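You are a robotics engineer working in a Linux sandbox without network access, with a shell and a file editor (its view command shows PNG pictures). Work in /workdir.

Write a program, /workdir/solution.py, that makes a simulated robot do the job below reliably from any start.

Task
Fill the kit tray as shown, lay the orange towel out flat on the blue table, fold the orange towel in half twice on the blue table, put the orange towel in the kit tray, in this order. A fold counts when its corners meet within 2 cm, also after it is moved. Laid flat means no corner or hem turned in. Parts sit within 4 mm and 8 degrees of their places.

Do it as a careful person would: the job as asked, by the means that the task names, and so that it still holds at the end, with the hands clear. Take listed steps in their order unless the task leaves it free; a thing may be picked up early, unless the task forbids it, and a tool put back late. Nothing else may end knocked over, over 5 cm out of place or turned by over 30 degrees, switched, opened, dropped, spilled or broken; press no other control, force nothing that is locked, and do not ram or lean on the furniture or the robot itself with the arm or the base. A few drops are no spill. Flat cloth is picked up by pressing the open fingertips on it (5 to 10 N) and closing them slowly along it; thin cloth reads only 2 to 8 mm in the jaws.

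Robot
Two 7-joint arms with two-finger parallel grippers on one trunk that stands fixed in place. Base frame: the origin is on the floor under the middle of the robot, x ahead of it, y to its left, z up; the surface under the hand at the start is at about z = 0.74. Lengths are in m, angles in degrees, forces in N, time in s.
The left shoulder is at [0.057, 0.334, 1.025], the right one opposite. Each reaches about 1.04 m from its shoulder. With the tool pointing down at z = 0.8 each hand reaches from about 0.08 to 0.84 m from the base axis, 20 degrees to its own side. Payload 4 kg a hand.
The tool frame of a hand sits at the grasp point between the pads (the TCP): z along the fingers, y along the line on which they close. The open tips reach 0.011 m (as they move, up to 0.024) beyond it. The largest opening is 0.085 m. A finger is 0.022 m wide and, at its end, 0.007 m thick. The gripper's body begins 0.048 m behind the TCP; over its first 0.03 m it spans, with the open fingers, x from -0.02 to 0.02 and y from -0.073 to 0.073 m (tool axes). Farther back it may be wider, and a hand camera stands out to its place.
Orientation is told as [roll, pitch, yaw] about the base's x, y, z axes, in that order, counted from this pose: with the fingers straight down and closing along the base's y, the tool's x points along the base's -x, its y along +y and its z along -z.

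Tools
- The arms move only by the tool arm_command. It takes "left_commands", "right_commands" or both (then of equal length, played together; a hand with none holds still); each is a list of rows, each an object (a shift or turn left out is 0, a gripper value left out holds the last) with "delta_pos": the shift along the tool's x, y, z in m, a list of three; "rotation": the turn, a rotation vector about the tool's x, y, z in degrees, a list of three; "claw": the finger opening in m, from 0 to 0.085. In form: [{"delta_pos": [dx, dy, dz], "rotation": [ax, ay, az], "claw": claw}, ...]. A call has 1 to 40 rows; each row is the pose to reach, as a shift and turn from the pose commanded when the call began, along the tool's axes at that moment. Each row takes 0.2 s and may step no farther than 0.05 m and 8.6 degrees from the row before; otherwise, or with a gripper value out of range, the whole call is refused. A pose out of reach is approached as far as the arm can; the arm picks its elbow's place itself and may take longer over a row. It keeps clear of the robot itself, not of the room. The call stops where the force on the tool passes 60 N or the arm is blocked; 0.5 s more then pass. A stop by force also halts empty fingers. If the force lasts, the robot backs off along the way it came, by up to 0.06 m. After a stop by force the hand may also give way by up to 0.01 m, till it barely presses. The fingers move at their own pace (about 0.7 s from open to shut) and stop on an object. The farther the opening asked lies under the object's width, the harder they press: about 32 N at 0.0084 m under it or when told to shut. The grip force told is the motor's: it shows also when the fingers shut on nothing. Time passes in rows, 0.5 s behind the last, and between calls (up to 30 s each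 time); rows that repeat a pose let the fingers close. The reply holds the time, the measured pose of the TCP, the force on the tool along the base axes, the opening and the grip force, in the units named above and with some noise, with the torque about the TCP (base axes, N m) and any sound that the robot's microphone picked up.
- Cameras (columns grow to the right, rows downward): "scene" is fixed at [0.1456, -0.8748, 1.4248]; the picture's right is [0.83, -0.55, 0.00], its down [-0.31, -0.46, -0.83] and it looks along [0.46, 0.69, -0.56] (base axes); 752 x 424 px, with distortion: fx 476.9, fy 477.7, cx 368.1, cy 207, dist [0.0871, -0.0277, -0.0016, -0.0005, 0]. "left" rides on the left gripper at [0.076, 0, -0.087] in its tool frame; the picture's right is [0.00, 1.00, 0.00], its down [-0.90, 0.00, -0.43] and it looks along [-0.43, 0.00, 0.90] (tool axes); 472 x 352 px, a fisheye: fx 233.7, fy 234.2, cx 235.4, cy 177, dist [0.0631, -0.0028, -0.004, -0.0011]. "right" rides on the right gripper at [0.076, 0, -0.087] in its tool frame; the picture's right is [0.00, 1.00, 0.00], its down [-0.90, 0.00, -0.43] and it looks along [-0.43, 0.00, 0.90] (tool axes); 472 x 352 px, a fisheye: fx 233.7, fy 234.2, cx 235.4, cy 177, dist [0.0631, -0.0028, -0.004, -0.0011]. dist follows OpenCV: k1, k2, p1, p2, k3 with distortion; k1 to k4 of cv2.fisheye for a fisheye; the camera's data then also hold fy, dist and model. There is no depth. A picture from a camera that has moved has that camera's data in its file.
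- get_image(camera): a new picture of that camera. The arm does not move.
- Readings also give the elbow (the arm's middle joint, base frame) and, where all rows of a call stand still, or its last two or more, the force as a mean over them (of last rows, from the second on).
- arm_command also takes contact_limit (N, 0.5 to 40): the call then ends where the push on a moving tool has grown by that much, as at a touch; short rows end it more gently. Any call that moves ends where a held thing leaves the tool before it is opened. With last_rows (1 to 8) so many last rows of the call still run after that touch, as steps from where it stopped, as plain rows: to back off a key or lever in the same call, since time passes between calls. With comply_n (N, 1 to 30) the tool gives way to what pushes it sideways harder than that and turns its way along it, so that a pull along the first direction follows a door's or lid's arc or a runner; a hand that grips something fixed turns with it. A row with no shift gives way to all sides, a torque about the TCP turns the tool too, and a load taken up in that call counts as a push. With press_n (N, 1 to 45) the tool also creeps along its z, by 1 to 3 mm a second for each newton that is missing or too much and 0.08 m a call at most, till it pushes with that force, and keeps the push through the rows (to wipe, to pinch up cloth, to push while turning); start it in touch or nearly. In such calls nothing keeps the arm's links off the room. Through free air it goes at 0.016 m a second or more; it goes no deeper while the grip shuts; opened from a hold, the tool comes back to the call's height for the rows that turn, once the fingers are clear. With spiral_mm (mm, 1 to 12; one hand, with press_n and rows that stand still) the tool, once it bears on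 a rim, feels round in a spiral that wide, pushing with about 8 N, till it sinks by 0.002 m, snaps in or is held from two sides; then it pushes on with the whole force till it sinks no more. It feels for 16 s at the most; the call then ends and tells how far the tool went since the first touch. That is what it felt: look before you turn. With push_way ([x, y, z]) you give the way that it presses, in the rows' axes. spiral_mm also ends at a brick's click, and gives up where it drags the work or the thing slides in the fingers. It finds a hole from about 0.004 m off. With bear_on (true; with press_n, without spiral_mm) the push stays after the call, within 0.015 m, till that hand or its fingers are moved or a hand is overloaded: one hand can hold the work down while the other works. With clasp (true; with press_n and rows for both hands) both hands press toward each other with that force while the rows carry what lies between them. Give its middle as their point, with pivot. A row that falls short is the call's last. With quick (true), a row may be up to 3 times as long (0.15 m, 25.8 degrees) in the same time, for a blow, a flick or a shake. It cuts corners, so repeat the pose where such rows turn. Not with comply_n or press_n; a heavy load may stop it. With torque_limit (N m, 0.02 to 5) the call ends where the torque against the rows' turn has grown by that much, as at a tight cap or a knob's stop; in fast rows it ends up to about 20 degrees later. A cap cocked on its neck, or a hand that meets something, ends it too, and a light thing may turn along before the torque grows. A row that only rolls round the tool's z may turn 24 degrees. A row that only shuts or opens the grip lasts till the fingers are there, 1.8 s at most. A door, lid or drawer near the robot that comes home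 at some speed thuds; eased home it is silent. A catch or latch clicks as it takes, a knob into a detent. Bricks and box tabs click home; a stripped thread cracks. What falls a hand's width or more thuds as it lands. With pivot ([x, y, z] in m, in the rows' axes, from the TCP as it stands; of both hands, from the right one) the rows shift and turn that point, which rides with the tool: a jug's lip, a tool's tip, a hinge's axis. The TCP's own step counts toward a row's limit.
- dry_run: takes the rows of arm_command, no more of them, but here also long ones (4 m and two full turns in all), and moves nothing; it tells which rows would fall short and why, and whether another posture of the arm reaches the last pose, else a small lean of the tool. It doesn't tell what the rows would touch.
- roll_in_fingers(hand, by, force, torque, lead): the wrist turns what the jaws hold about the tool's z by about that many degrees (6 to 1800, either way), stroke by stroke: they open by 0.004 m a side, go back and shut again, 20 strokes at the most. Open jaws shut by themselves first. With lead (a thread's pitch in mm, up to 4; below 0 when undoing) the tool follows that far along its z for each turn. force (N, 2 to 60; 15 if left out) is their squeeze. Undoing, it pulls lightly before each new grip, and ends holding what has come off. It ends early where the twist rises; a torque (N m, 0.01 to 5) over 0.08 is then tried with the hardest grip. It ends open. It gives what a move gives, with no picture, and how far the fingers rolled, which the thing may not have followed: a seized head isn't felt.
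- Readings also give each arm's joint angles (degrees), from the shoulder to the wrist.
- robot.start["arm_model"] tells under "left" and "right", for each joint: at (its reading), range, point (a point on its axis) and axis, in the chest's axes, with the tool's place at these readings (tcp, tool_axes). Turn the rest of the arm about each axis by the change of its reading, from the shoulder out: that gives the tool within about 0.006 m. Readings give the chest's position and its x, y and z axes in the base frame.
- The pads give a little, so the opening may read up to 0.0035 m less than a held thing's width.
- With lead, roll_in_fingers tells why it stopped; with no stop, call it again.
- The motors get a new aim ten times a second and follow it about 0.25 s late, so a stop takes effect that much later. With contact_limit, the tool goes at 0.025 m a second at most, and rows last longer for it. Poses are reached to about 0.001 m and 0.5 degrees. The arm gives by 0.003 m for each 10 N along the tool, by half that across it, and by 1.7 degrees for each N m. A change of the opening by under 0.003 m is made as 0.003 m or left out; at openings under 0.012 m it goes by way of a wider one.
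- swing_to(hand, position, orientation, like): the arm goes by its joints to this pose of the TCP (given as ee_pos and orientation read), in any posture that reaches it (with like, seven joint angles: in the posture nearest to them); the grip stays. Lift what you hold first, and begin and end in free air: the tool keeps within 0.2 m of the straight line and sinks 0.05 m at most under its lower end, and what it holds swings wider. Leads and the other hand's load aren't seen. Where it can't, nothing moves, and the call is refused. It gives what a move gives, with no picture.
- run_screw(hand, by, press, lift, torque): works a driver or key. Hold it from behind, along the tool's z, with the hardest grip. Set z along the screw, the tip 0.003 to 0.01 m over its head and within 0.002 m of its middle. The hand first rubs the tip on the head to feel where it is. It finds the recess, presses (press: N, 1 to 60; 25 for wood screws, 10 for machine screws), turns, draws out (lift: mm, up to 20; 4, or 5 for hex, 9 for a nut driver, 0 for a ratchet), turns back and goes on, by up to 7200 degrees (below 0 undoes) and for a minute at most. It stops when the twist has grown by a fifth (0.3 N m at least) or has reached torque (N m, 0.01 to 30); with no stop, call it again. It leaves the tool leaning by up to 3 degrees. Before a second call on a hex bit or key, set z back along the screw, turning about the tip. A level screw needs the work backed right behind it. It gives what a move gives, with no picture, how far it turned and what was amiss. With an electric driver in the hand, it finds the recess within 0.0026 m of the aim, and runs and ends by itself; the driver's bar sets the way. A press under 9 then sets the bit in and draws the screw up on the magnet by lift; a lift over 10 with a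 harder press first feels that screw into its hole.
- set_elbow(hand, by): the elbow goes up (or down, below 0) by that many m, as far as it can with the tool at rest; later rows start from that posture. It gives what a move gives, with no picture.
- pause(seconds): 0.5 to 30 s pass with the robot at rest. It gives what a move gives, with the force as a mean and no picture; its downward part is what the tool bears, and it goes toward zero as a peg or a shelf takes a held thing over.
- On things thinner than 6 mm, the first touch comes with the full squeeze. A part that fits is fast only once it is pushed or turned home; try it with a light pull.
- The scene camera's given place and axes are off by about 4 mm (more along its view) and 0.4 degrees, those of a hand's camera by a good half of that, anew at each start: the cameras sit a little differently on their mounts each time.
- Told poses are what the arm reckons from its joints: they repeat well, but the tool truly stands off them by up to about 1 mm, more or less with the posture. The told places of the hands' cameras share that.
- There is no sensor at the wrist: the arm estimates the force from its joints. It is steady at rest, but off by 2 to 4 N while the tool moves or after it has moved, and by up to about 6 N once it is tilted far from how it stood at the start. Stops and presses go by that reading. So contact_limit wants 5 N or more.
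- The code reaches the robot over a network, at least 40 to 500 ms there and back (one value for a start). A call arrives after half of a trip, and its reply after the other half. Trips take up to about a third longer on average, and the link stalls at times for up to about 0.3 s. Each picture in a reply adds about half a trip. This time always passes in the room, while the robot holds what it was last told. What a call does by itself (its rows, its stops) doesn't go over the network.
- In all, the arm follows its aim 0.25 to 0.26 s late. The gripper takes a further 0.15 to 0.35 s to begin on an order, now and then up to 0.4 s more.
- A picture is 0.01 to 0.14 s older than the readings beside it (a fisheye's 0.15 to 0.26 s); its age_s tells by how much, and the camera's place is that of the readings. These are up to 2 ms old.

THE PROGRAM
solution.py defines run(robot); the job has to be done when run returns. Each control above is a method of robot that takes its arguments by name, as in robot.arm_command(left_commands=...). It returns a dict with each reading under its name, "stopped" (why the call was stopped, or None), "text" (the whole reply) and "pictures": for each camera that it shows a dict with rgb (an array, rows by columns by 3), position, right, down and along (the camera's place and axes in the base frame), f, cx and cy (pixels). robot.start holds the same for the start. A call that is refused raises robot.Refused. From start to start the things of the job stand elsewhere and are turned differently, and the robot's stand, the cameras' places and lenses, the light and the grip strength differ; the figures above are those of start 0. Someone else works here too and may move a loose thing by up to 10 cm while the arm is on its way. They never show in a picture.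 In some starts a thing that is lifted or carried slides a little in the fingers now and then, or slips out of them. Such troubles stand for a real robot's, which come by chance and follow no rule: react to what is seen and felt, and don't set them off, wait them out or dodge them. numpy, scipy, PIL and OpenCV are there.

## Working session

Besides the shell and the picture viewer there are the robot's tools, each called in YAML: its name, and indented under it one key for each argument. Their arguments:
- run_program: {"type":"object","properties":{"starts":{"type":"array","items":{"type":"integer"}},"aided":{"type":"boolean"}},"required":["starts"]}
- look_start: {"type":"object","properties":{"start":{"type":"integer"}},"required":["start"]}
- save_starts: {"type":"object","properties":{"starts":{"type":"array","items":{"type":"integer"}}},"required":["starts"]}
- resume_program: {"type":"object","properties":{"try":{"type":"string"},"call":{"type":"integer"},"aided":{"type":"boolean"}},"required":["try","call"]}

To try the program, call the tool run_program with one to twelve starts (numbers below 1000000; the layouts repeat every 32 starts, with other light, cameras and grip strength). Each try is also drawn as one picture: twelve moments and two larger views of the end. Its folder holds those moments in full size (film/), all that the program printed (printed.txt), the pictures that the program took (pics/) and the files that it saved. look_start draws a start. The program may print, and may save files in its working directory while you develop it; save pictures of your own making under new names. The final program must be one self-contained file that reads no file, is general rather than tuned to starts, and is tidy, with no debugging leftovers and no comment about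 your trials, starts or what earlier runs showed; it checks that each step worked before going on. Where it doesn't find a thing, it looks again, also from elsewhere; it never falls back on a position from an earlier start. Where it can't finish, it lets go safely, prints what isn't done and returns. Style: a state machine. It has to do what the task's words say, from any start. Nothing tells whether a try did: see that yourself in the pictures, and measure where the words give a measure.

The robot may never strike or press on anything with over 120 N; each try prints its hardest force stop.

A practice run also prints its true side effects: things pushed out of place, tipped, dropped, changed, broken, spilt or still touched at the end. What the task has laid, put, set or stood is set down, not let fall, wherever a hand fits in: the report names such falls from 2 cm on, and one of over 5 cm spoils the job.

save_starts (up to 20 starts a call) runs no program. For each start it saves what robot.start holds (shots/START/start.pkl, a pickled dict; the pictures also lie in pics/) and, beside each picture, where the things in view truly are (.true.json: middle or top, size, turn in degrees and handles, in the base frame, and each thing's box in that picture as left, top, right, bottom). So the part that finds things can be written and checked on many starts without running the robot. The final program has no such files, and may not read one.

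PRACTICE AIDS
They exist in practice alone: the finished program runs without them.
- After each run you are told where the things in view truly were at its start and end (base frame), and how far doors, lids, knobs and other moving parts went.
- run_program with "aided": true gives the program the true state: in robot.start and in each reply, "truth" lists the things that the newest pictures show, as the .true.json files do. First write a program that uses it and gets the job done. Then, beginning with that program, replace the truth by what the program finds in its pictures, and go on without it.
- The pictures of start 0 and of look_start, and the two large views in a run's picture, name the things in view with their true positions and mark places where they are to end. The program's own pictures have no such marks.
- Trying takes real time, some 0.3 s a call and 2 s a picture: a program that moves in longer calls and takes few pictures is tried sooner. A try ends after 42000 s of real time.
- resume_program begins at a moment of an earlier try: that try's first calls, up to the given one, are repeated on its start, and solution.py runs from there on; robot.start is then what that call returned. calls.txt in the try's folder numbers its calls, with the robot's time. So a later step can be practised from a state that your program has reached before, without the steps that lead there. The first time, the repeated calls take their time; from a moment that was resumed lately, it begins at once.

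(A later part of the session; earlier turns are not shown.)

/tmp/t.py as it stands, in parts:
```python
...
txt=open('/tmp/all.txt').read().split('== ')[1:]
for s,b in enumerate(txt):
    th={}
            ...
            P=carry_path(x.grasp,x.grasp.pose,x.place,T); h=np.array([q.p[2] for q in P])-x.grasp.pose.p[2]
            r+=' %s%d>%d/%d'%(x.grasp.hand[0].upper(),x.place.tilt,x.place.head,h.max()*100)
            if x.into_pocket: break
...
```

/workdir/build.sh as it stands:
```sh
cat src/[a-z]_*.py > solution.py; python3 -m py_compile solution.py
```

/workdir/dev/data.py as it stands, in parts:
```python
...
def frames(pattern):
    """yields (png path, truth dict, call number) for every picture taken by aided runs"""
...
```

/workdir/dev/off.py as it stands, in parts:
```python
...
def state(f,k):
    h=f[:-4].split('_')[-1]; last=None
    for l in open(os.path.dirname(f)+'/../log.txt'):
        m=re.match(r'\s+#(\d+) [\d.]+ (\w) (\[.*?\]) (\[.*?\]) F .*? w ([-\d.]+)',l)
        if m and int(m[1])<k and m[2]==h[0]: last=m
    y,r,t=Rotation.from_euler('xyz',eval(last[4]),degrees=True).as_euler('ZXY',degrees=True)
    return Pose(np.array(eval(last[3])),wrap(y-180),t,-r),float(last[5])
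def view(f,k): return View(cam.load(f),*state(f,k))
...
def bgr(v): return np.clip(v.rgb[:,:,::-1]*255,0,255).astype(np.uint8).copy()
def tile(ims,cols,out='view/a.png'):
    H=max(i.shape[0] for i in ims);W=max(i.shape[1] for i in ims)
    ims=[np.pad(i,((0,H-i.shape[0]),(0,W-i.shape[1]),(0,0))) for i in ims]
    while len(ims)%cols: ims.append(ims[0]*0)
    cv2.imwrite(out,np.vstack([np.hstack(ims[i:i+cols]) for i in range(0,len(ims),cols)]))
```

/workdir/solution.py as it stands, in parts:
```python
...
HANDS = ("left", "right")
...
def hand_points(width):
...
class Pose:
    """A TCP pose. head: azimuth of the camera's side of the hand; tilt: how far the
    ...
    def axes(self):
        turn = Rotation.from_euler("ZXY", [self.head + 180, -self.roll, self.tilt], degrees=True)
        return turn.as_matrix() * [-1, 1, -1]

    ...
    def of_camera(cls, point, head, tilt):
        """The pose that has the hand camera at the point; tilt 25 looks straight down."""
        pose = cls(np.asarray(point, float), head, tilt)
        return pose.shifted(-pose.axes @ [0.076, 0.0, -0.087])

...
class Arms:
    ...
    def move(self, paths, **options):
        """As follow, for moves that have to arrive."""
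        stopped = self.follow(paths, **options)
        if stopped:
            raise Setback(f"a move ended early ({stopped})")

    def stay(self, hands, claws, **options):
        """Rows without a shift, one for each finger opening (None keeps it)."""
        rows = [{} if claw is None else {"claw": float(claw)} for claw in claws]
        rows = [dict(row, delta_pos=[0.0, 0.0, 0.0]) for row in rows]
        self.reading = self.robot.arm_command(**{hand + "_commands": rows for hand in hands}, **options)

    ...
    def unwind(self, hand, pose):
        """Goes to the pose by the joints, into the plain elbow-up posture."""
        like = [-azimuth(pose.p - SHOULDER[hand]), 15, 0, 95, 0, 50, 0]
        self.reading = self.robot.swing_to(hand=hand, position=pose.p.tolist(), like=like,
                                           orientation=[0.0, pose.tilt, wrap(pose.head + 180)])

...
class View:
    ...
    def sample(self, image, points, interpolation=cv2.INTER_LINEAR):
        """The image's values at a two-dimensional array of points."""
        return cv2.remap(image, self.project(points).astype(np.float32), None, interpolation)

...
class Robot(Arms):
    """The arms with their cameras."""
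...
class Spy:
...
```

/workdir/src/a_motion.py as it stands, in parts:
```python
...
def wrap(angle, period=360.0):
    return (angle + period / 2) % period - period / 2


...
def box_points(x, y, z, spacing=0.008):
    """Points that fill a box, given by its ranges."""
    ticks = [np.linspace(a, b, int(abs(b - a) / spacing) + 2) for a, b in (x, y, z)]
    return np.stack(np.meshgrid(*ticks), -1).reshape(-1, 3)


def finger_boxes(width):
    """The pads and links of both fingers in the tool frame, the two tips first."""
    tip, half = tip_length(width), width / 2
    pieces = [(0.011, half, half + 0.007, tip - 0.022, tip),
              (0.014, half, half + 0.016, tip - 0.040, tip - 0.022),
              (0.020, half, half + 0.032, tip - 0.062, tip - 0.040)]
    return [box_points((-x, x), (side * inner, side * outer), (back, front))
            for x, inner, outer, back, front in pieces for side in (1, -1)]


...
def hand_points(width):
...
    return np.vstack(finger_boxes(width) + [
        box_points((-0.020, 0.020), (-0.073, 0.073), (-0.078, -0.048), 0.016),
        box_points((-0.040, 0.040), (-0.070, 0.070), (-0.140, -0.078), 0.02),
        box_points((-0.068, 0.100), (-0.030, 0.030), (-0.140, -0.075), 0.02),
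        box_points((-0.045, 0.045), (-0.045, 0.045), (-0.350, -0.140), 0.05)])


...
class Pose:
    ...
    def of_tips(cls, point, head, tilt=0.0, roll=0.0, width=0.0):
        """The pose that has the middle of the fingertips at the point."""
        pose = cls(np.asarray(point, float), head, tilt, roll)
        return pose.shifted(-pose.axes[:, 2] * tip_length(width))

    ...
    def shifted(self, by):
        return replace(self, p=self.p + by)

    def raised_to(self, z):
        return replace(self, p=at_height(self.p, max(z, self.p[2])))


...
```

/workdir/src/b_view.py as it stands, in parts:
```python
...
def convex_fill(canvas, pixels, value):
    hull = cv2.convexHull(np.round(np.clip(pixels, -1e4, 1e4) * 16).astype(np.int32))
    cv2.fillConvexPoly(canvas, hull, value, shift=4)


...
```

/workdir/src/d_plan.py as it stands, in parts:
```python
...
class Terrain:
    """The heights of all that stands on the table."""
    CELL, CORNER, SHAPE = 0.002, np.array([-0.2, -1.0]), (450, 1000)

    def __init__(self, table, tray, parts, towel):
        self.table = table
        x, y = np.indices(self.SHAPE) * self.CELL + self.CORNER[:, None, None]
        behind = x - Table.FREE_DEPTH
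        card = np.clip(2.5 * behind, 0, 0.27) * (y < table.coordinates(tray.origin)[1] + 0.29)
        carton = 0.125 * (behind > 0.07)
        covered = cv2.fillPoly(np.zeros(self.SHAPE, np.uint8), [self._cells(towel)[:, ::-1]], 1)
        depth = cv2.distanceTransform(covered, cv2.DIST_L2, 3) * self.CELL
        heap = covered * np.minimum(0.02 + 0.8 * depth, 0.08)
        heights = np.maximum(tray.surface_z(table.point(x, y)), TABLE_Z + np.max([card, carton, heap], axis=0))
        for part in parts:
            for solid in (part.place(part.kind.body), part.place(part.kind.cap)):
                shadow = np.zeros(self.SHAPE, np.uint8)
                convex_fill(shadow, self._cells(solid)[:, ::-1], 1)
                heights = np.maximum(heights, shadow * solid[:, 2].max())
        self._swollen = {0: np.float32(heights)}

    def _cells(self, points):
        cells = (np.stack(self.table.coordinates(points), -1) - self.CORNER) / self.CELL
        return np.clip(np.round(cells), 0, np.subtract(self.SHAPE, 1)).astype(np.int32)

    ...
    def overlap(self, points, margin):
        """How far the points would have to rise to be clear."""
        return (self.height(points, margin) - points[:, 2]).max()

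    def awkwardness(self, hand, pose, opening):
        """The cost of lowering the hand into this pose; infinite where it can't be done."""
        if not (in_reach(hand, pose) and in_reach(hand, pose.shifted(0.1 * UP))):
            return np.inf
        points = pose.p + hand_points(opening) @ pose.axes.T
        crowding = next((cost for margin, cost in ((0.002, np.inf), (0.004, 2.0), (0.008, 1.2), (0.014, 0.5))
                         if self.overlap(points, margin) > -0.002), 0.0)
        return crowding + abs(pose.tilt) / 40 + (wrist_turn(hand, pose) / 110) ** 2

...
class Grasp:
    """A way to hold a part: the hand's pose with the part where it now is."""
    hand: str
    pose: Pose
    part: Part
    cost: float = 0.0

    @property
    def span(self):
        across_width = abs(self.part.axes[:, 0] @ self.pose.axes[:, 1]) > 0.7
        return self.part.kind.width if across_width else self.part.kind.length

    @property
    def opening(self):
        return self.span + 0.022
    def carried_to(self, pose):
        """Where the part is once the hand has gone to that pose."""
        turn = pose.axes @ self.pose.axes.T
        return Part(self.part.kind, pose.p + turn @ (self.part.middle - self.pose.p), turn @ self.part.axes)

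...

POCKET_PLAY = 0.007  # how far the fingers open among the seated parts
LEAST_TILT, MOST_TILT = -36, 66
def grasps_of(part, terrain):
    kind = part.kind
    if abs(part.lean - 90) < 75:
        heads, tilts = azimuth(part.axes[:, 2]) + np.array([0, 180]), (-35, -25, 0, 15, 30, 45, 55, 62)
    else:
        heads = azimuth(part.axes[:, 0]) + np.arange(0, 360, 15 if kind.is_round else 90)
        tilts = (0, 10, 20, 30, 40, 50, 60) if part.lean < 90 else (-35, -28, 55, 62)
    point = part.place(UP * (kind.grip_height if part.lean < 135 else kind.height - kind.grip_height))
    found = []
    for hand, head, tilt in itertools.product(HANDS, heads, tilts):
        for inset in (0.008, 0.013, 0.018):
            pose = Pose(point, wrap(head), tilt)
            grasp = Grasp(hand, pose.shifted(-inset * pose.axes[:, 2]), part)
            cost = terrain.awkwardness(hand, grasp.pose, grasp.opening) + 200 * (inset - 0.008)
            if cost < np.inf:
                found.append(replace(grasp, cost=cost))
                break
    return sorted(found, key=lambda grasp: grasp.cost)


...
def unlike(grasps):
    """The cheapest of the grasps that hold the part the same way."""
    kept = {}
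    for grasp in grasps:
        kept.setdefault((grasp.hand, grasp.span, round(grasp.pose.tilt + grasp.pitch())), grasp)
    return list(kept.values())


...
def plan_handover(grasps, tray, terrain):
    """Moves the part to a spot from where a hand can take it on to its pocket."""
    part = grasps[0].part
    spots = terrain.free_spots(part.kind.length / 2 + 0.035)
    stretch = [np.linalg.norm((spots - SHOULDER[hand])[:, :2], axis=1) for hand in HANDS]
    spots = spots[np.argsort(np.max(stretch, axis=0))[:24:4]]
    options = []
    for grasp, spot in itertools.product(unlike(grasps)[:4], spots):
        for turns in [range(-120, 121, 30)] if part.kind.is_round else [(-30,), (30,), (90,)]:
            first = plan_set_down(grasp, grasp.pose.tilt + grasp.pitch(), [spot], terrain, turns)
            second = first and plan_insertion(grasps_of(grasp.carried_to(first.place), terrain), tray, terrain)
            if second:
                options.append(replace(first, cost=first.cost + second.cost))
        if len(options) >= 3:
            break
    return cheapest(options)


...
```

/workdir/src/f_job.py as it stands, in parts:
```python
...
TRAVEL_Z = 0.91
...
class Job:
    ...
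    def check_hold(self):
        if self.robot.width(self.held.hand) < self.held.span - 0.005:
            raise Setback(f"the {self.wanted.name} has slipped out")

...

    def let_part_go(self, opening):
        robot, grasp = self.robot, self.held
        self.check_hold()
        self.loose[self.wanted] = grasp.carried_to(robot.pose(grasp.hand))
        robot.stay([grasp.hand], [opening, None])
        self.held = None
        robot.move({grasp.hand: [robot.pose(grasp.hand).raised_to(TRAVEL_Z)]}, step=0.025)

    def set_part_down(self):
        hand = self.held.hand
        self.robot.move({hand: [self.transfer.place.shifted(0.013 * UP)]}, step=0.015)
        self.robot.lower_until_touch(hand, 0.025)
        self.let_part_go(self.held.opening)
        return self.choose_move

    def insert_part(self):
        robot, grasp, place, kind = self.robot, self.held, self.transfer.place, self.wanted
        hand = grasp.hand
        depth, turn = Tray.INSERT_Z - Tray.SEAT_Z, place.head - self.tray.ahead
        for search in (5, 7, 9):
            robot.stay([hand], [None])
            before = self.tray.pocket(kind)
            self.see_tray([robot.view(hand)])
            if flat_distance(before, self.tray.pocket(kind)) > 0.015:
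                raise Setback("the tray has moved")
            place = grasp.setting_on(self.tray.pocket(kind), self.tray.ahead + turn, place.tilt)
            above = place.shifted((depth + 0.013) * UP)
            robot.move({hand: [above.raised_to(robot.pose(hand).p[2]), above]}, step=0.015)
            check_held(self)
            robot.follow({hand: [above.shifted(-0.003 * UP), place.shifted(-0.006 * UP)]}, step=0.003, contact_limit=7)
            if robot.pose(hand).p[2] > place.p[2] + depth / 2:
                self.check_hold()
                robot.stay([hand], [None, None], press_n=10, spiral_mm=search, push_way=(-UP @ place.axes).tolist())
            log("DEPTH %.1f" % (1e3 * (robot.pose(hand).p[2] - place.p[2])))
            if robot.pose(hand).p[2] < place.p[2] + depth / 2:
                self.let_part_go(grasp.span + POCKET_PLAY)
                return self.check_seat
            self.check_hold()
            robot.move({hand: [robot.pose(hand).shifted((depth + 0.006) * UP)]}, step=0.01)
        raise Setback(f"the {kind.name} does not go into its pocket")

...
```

```bash
cd /workdir; cat > dev/p2.py <<'E'
def run(robot):
    R=Robot(Spy(robot))
    R.unwind('left',Pose(np.array([.55,.35,1.15]),0,20)); R.unwind('right',Pose(np.array([.55,-.3,1.05]),0,20))
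    R.move({'right':[Pose(np.array([.6,-.05,.95]),70,85)]},claw=.035)
    R.move({'left':[Pose.of_camera([.59,-.06,1.17],-70,25)]}); R.stay(HANDS,[None]); R.view('left')
    R.stay(['right'],[.075,None]); R.view('left')
    R.move({'right':[Pose(np.array([.6,-.05,.93]),70,85,80)]},claw=.035); R.stay(HANDS,[None]); R.view('left')
E
cat solution.py dev/p2.py > /tmp/s.py; cp /tmp/s.py solution.py; cat > /tmp/g.py <<'E'
exec(open('dev/off.py').read())
ims=[]
for i,(f,T,k) in enumerate(frames('020*')):
    v=view(f,k); p,w=state(f.replace('left','right'),k); a,b=np.mgrid[.04:-.2:-.0004,-.11:.11:.0005][0],None
    z,y=np.mgrid[.04:-.2:-.0005,-.115:.115:.0005]; P=np.stack([0*y,y,z] if i<2 else [y,0*y,z],-1)
    im=v.sample(bgr(v),p.p+P@p.axes.T,cv2.INTER_CUBIC); im=np.uint8(255*(im/255)**.6)
    for q in hand_points(round(w,3)): cv2.circle(im,(int((q[1 if i<2 else 0]+.115)*2000),int((.04-q[2])*2000)),1,(0,255,0))
    ims.append(im)
tile(ims,3)
E
```

```text
(no output)
```

run_program:
  starts: [7]
  aided: true

```text
start 7: the program ran to its end; ended at 36 s after 12 calls; force stops 0; side effects: none; picture: runs/020_start7/film.png
truly, at the start (base frame, m): gloss bottle middle [0.492, 0.543, 0.798], turned 161.0 degrees; rain repellent bottle middle [0.408, 0.286, 0.783], turned -151.0 degrees; scent vial middle [0.593, 0.424, 0.773], turned -108.0 degrees; wax pot middle [0.502, 0.434, 0.764], turned -179.0 degrees; applicator block middle [0.453, 0.138, 0.766], turned -88.0 degrees; orange towel middle [0.667, 0.198, 0.76], its own corners [[0.713, 0.27, 0.743], [0.752, 0.132, 0.746], [0.66, 0.066, 0.743], [0.574, 0.352, 0.743]], 36% lying open; blue table top [0.744, -0.01, 0.74], turned -90.0 degrees; kit tray top [0.545, -0.345, 0.744],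 turned -90.0 degrees; kit tray middle [0.58, -0.345, 0.756], turned -90.0 degrees
truly, at the end (base frame, m): gloss bottle middle [0.492, 0.543, 0.798], turned 161.0 degrees; rain repellent bottle middle [0.408, 0.286, 0.783], turned -151.0 degrees; scent vial middle [0.593, 0.424, 0.773], turned -108.0 degrees; wax pot middle [0.502, 0.434, 0.764], turned -179.0 degrees; applicator block middle [0.453, 0.138, 0.766], turned -88.0 degrees; orange towel middle [0.667, 0.198, 0.76], its own corners [[0.713, 0.27, 0.743], [0.752, 0.132, 0.746], [0.66, 0.066, 0.743], [0.574, 0.352, 0.743]], 36% lying open; blue table top [0.744, -0.01, 0.74], turned -90.0 degrees; kit tray top [0.545, -0.345, 0.744], turned -90.0 degrees; kit tray middle [0.58, -0.345, 0.756], turned -90.0 degrees; leaflet middle [0.909, -0.284, 0.873], turned -98.0 degrees; kit carton middle [0.98, 0.11, 0.8], turned -73.0 degrees
```

```bash
cd /workdir; python3 /tmp/g.py
```

```text
(no output)
```

View /workdir/view/a.png

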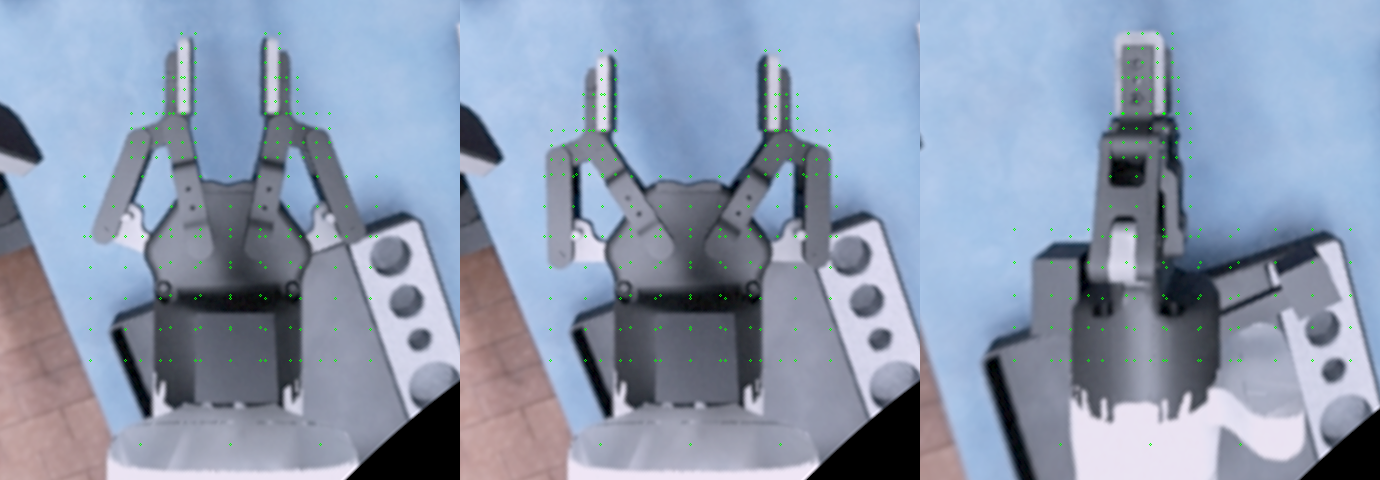

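```bash
cd /workdir; rm view/a.png; python3 - <<'E'
s=open('src/a_motion.py').read()
a=s.index("    pieces = [(0.011"); b=s.index("    return [box_points((-x, x)")
s=s[:a]+'''    pieces = [(0.011, half, half + 0.007, tip - 0.040, tip),
              (0.008, half, half + 0.012, tip - 0.040, tip - 0.007),
              (0.014, half, half + 0.016, tip - 0.046, tip - 0.038),
              (0.017, half, half + 0.034, tip - 0.070, tip - 0.046)]
'''+s[b:]
s=s.replace(", the two tips first.",".").replace("(back, front))\n","(back, front), 0.01)\n")
s=s.replace("(-0.040, 0.040), (-0.070, 0.070), (-0.140, -0.078)","(-0.040, 0.040), (-0.045, 0.045), (-0.140, -0.078)").replace("(-0.068, 0.100), (-0.030, 0.030), (-0.140, -0.075)","(-0.062, 0.100), (-0.030, 0.030), (-0.140, -0.078)")
open('src/a_motion.py','w').write(s)
s=open('src/d_plan.py').read()
s=s.replace('''                shadow = np.zeros(self.SHAPE, np.uint8)
                convex_fill(shadow, self._cells(solid)[:, ::-1], 1)
                heights = np.maximum(heights, shadow * solid[:, 2].max())
''','''                tiers = np.zeros(self.SHAPE)
                for level in np.unique(solid[:, 2].round(3)):
                    convex_fill(tiers, self._cells(solid[solid[:, 2] > level - 0.001])[:, ::-1], level)
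                heights = np.maximum(heights, tiers)
''')
s=s.replace('''        crowding = next((cost for margin, cost in ((0.002, np.inf), (0.004, 2.0), (0.008, 1.2), (0.014, 0.5))
                         if self.overlap(points, margin) > -0.002), 0.0)''','''        crowding = next((cost for margin, cost in self.CROWDING if self.overlap(points, margin) > -0.002), 0.0)''')
s=s.replace('''(450, 1000)
''','''(450, 1000)
    CROWDING = ((0.0, np.inf), (0.002, 4.0), (0.004, 2.2), (0.008, 1.2), (0.014, 0.5))  # gap, cost
''')
s=s.replace('''        for inset in (0.008, 0.013, 0.018):
            pose = Pose(point, wrap(head), tilt)
            grasp = Grasp(hand, pose.shifted(-inset * pose.axes[:, 2]), part)
            cost = terrain.awkwardness(hand, grasp.pose, grasp.opening) + 200 * (inset - 0.008)
            if cost < np.inf:
                found.append(replace(grasp, cost=cost))
                break
''','''        for bite in (0.015, 0.009, 0.003):
            if bite + kind.height - kind.grip_height > 0.010:
                grasp = Grasp(hand, Pose.of_tips(point, wrap(head), tilt, width=kind.width), part, bite)
                pose = grasp.pose.shifted(bite * grasp.pose.axes[:, 2])
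                cost = terrain.awkwardness(hand, pose, grasp.opening) + 100 * (0.015 - bite)
                if cost < np.inf:
                    found.append(replace(grasp, pose=pose, cost=cost))
''')
s=s.replace('''    part: Part
    cost''','''    part: Part
    bite: float = 0.0  # how far the fingertips reach past the grip point
    cost''').replace("(grasp.hand, grasp.span, round","(grasp.hand, grasp.span, grasp.bite, round")
s=s.replace("POCKET_PLAY = 0.007  # how far the fingers open among the seated parts","POCKET_PLAY = 0.004  # how far the fingers must at least open among the seated parts")
s=s.replace("unlike(grasps)[:4]","unlike(grasps)[:3]").replace("abs(pose.tilt) / 40","(pose.tilt / 35) ** 2")
open('src/d_plan.py','w').write(s)
s=open('src/f_job.py').read()
s=s.replace('''    def let_part_go(self, opening):
        robot, grasp = self.robot, self.held
        self.check_hold()
        self.loose[self.wanted] = grasp.carried_to(robot.pose(grasp.hand))
        robot.stay([grasp.hand], [opening, None])
        self.held = None
        robot.move({grasp.hand: [robot.pose(grasp.hand).raised_to(TRAVEL_Z)]}, step=0.025)
''','''    def let_part_go(self):
        """Opens the fingers as far as the neighbours allow, and draws them up."""
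        self.check_hold()
        robot, grasp, terrain = self.robot, self.held, self.terrain(without=self.wanted)
        pose = robot.pose(grasp.hand)
        roomy = (play for play in (0.02, 0.012, 0.007)
                 if terrain.overlap(pose.p + hand_points(grasp.span + play) @ pose.axes.T, 0.002) < 0.003)
        robot.stay([grasp.hand], [grasp.span + next(roomy, POCKET_PLAY), None])
        self.loose[self.wanted], self.held = grasp.carried_to(pose), None
        robot.move({grasp.hand: [robot.pose(grasp.hand).raised_to(TRAVEL_Z)]}, step=0.025)
''').replace("self.let_part_go(self.held.opening)","self.let_part_go()").replace("self.let_part_go(grasp.span + POCKET_PLAY)","self.let_part_go()")
open('src/f_job.py','w').write(s)
E
sed -i "s|r+=' %s%d>%d/%d'%(x.grasp.hand\[0\].upper(),x.place.tilt,x.place.head,h.max()\*100)|r+=' %s%d>%d b%d c%.0f'%(x.grasp.hand[0].upper(),x.place.tilt,x.place.head,x.grasp.bite*1e3+.1,x.cost)|; s/^for s,b in enumerate(txt):/for s in (0,2,6,12,13,18,20,26,28):/" /tmp/t.py; python3 /tmp/t.py; sh build.sh; grep -A7 "== 28" /tmp/all.txt | grep -E "block|towel"
```

```text
0 g L10>-31 b15 c1 R0>0 b15 c0 | r L0>-29 b15 c2 R0>-90 b15 c1 | s R0>-90 b15 c1 | w L0>-46 b15 c1 R0>-60 b15 c0 | a L0>-70 b15 c2 R0>-90 b15 c0 10s
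2 g L20>0 b15 c1 | r L60>60 b3 c12 | s FAIL | w L30>-15 b9 c7 | a FAIL 11s
6 g R20>0 b15 c1 | r R10>60 b15 c1 | s L0>-42 b15 c4 R10>-75 b15 c3 | w R10>-60 b15 c0 | a L0>-7 b15 c3 R30>-90 b15 c2 4s
12 g R30>0 b15 c1 | r L0>-36 b15 c4 R30>60 b15 c3 | s R20>45 b3 c4 | w R20>-60 b9 c2 | a L10>-4 b15 c6 R20>0 b15 c5 6s
13 g R40>0 b15 c3 | r L0>-31 b15 c3 R20>60 b9 c2 | s L0>-31 b15 c4 R20>60 b15 c3 | w R20>45 b15 c1 | a L0>-64 b15 c6 R20>0 b15 c5 7s
18 g R0>-15 b15 c0 | r R0>-90 b15 c0 | s L0>-22 b15 c1 R0>-90 b15 c0 | w R30>60 b9 c3 | a R20>-90 b15 c1 4s
20 g R20>0 b15 c1 | r R10>60 b15 c1 | s L0>-37 b15 c3 R10>60 b9 c2 | w L0>-37 b15 c1 R10>-60 b15 c0 | a L0>-67 b15 c3 R30>-90 b15 c2 5s
26 g R40>0 b15 c3 | r L0>-34 b15 c4 R30>60 b15 c3 | s R20>45 b3 c4 | w R20>-60 b9 c2 | a L0>-4 b15 c6 R20>0 b15 c5 7s
28 g R40>0 b15 c3 | r R10>90 b15 c1 | s R30>90 b15 c3 | w R0>-60 b15 c0 | a FAIL 2s
    applicator block [0.824, 0.368, 0.766] [0.028, 0.042, 0.052] 116.0 0  
    orange towel [0.633, 0.089, 0.76] None None  0.34 0.815
```

```bash
cd /workdir && ls src dev && wc -l src/* && cat build.sh && cat src/a_motion.py
```

```text
dev:
cam.py
data.py
e1.py
e10.py
e2.py
e3.py
e4.py
e5.py
e6.py
e7.py
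e8.py
e9.py
fold.py
lib0.py
mont.py
off.py
p1.py
p2.py
spread.py

src:
a_motion.py
b_view.py
c_things.py
d_plan.py
e_towel.py
f_job.py
z_debug.py
  212 src/a_motion.py
  115 src/b_view.py
  336 src/c_things.py
  252 src/d_plan.py
   15 src/e_towel.py
  285 src/f_job.py
   40 src/z_debug.py
 1255 total
cat src/[a-z]_*.py > solution.py; python3 -m py_compile solution.py
import copy
import itertools
from dataclasses import dataclass, replace
from functools import cached_property, lru_cache

import cv2
import numpy as np
from scipy import ndimage
from scipy.optimize import least_squares
from scipy.sparse import csr_matrix
from scipy.sparse.csgraph import dijkstra
from scipy.spatial import cKDTree
from scipy.spatial.transform import Rotation

# ---------------------------------------------------------------- geometry

HANDS = ("left", "right")
SIDE = {"left": 1.0, "right": -1.0}
SHOULDER = {hand: np.array([0.057, 0.334 * SIDE[hand], 1.025]) for hand in HANDS}
UPPER_ARM, FOREARM, WRIST_BEHIND_TCP = 0.42, 0.314, 0.31
WRIST_REACH = 0.718
OPEN = 0.085
TABLE_Z = 0.74
UP = np.array([0.0, 0.0, 1.0])


class Setback(Exception):
    """A step did not work out; the state machine looks again and retries."""


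def unit(angle):
    """The level unit vector with this azimuth (degrees)."""
    return np.array([np.cos(np.radians(angle)), np.sin(np.radians(angle)), 0.0])


def azimuth(v):
    return float(np.degrees(np.arctan2(v[1], v[0])))


def wrap(angle, period=360.0):
    return (angle + period / 2) % period - period / 2


def at_height(p, z):
    return np.array([p[0], p[1], z])


def flat_distance(a, b):
    return float(np.hypot(a[0] - b[0], a[1] - b[1]))


def tip_length(width):
    """How far the fingertips stand beyond the TCP at this opening."""
    return np.sqrt(0.0575 ** 2 - (width / 2 - 0.0055) ** 2) - 0.033


def box_points(x, y, z, spacing=0.008):
    """Points that fill a box, given by its ranges."""
    ticks = [np.linspace(a, b, int(abs(b - a) / spacing) + 2) for a, b in (x, y, z)]
    return np.stack(np.meshgrid(*ticks), -1).reshape(-1, 3)


def finger_boxes(width):
    """The pads and links of both fingers in the tool frame."""
    tip, half = tip_length(width), width / 2
    pieces = [(0.011, half, half + 0.007, tip - 0.040, tip),
              (0.008, half, half + 0.012, tip - 0.040, tip - 0.007),
              (0.014, half, half + 0.016, tip - 0.046, tip - 0.038),
              (0.017, half, half + 0.034, tip - 0.070, tip - 0.046)]
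    return [box_points((-x, x), (side * inner, side * outer), (back, front), 0.01)
            for x, inner, outer, back, front in pieces for side in (1, -1)]


@lru_cache
def hand_points(width):
    """The whole hand with its camera and wrist, in the tool frame."""
    return np.vstack(finger_boxes(width) + [
        box_points((-0.020, 0.020), (-0.073, 0.073), (-0.078, -0.048), 0.016),
        box_points((-0.040, 0.040), (-0.045, 0.045), (-0.140, -0.078), 0.02),
        box_points((-0.062, 0.100), (-0.030, 0.030), (-0.140, -0.078), 0.02),
        box_points((-0.045, 0.045), (-0.045, 0.045), (-0.350, -0.140), 0.05)])


@dataclass(frozen=True)
class Pose:
    """A TCP pose. head: azimuth of the camera's side of the hand; tilt: how far the
    fingers point that way; roll: a turn about that level direction."""
    p: np.ndarray
    head: float
    tilt: float = 0.0
    roll: float = 0.0

    @cached_property
    def axes(self):
        turn = Rotation.from_euler("ZXY", [self.head + 180, -self.roll, self.tilt], degrees=True)
        return turn.as_matrix() * [-1, 1, -1]

    @classmethod
    def of_tips(cls, point, head, tilt=0.0, roll=0.0, width=0.0):
        """The pose that has the middle of the fingertips at the point."""
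        pose = cls(np.asarray(point, float), head, tilt, roll)
        return pose.shifted(-pose.axes[:, 2] * tip_length(width))

    @classmethod
    def of_camera(cls, point, head, tilt):
        """The pose that has the hand camera at the point; tilt 25 looks straight down."""
        pose = cls(np.asarray(point, float), head, tilt)
        return pose.shifted(-pose.axes @ [0.076, 0.0, -0.087])

    def tips(self, width=0.0):
        return self.p + self.axes[:, 2] * tip_length(width)

    def shifted(self, by):
        return replace(self, p=self.p + by)

    def raised_to(self, z):
        return replace(self, p=at_height(self.p, max(z, self.p[2])))


def wrist_turn(hand, pose):
    """How far the hand is turned from the middle of its last joint's range."""
    return wrap(pose.head - azimuth(pose.p - SHOULDER[hand]))


def in_reach(hand, pose):
    """Whether the arm gets there with its elbow up and ahead of the shoulder."""
    wrist = pose.p - WRIST_BEHIND_TCP * pose.axes[:, 2] - SHOULDER[hand]
    return (0.28 < np.linalg.norm(wrist) < WRIST_REACH and abs(wrist_turn(hand, pose)) < 140
            and np.linalg.norm(wrist - UP * UPPER_ARM) > FOREARM + 0.03)


# ---------------------------------------------------------------- arms

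class Arms:
    """Moves both arms through poses given in the base frame."""

    def __init__(self, robot):
        self.robot = robot
        self.reading = robot.pause(seconds=0.5)

    def pose(self, hand):
        turn = Rotation.from_euler("xyz", self.reading[hand + "_orientation"], degrees=True)
        yaw, roll, tilt = turn.as_euler("ZXY", degrees=True)
        return Pose(np.array(self.reading[hand + "_ee_pos"]), wrap(yaw - 180), tilt, -roll)

    def width(self, hand):
        return self.reading[hand + "_width"]

    def force(self, hand):
        return np.array(self.reading[hand + "_contact_force"])

    def follow(self, paths, step=0.045, claw=None, **options):
        """Takes each hand through its list of poses, in step with the other hand.
        Returns why the move was stopped, or None."""
        rows = self._interpolate(paths, step)
        count = len(next(iter(rows.values())))
        for first in range(0, count, 40):
            commands = {hand + "_commands": self._relative(hand, poses[first:first + 40], claw)
                        for hand, poses in rows.items()}
            self.reading = self.robot.arm_command(**commands, **options)
            if self.reading["stopped"]:
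                return self.reading["stopped"]
            if any(np.linalg.norm(self.pose(hand).p - poses[:first + 40][-1].p) > 0.02
                   for hand, poses in rows.items()):
                return "out of reach"
        return None

    def move(self, paths, **options):
        """As follow, for moves that have to arrive."""
        stopped = self.follow(paths, **options)
        if stopped:
            raise Setback(f"a move ended early ({stopped})")

    def stay(self, hands, claws, **options):
        """Rows without a shift, one for each finger opening (None keeps it)."""
        rows = [{} if claw is None else {"claw": float(claw)} for claw in claws]
        rows = [dict(row, delta_pos=[0.0, 0.0, 0.0]) for row in rows]
        self.reading = self.robot.arm_command(**{hand + "_commands": rows for hand in hands}, **options)

    def is_twisted(self, hand):
        joints = self.reading[hand + "_joint angles"]
        return abs(joints[2]) > 60 or joints[1] < -10 or abs(joints[4]) > 100 or joints[3] < 0

    def unwind(self, hand, pose):
        """Goes to the pose by the joints, into the plain elbow-up posture."""
        like = [-azimuth(pose.p - SHOULDER[hand]), 15, 0, 95, 0, 50, 0]
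        self.reading = self.robot.swing_to(hand=hand, position=pose.p.tolist(), like=like,
                                           orientation=[0.0, pose.tilt, wrap(pose.head + 180)])

    def _interpolate(self, paths, step):
        def numbers(hand, pose):
            head = azimuth(pose.p - SHOULDER[hand]) + wrist_turn(hand, pose)
            return [*pose.p, head, pose.tilt, pose.roll]

        knots = np.array([[numbers(hand, pose) for pose in [self.pose(hand), *path]]
                          for hand, path in paths.items()])
        rows = []
        for a, b in zip(knots.swapaxes(0, 1), knots.swapaxes(0, 1)[1:]):
            shift = np.linalg.norm((b - a)[:, :3], axis=1).max()
            turn = np.linalg.norm((b - a)[:, 3:], axis=1).max()
            n = int(max(shift / step, turn / 7.0)) + 1
            rows += [a + (b - a) * (i + 1) / n for i in range(n)]
        return {hand: [Pose(row[k, :3], *row[k, 3:]) for row in rows] for k, hand in enumerate(paths)}

    def _relative(self, hand, poses, claw):
        start = self.pose(hand)
        back = start.axes.T
        grip = {} if claw is None else {"claw": float(claw)}
        return [{"delta_pos": (back @ (pose.p - start.p)).tolist(),
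                 "rotation": Rotation.from_matrix(back @ pose.axes).as_rotvec(degrees=True).tolist(),
                 **grip} for pose in poses]
```

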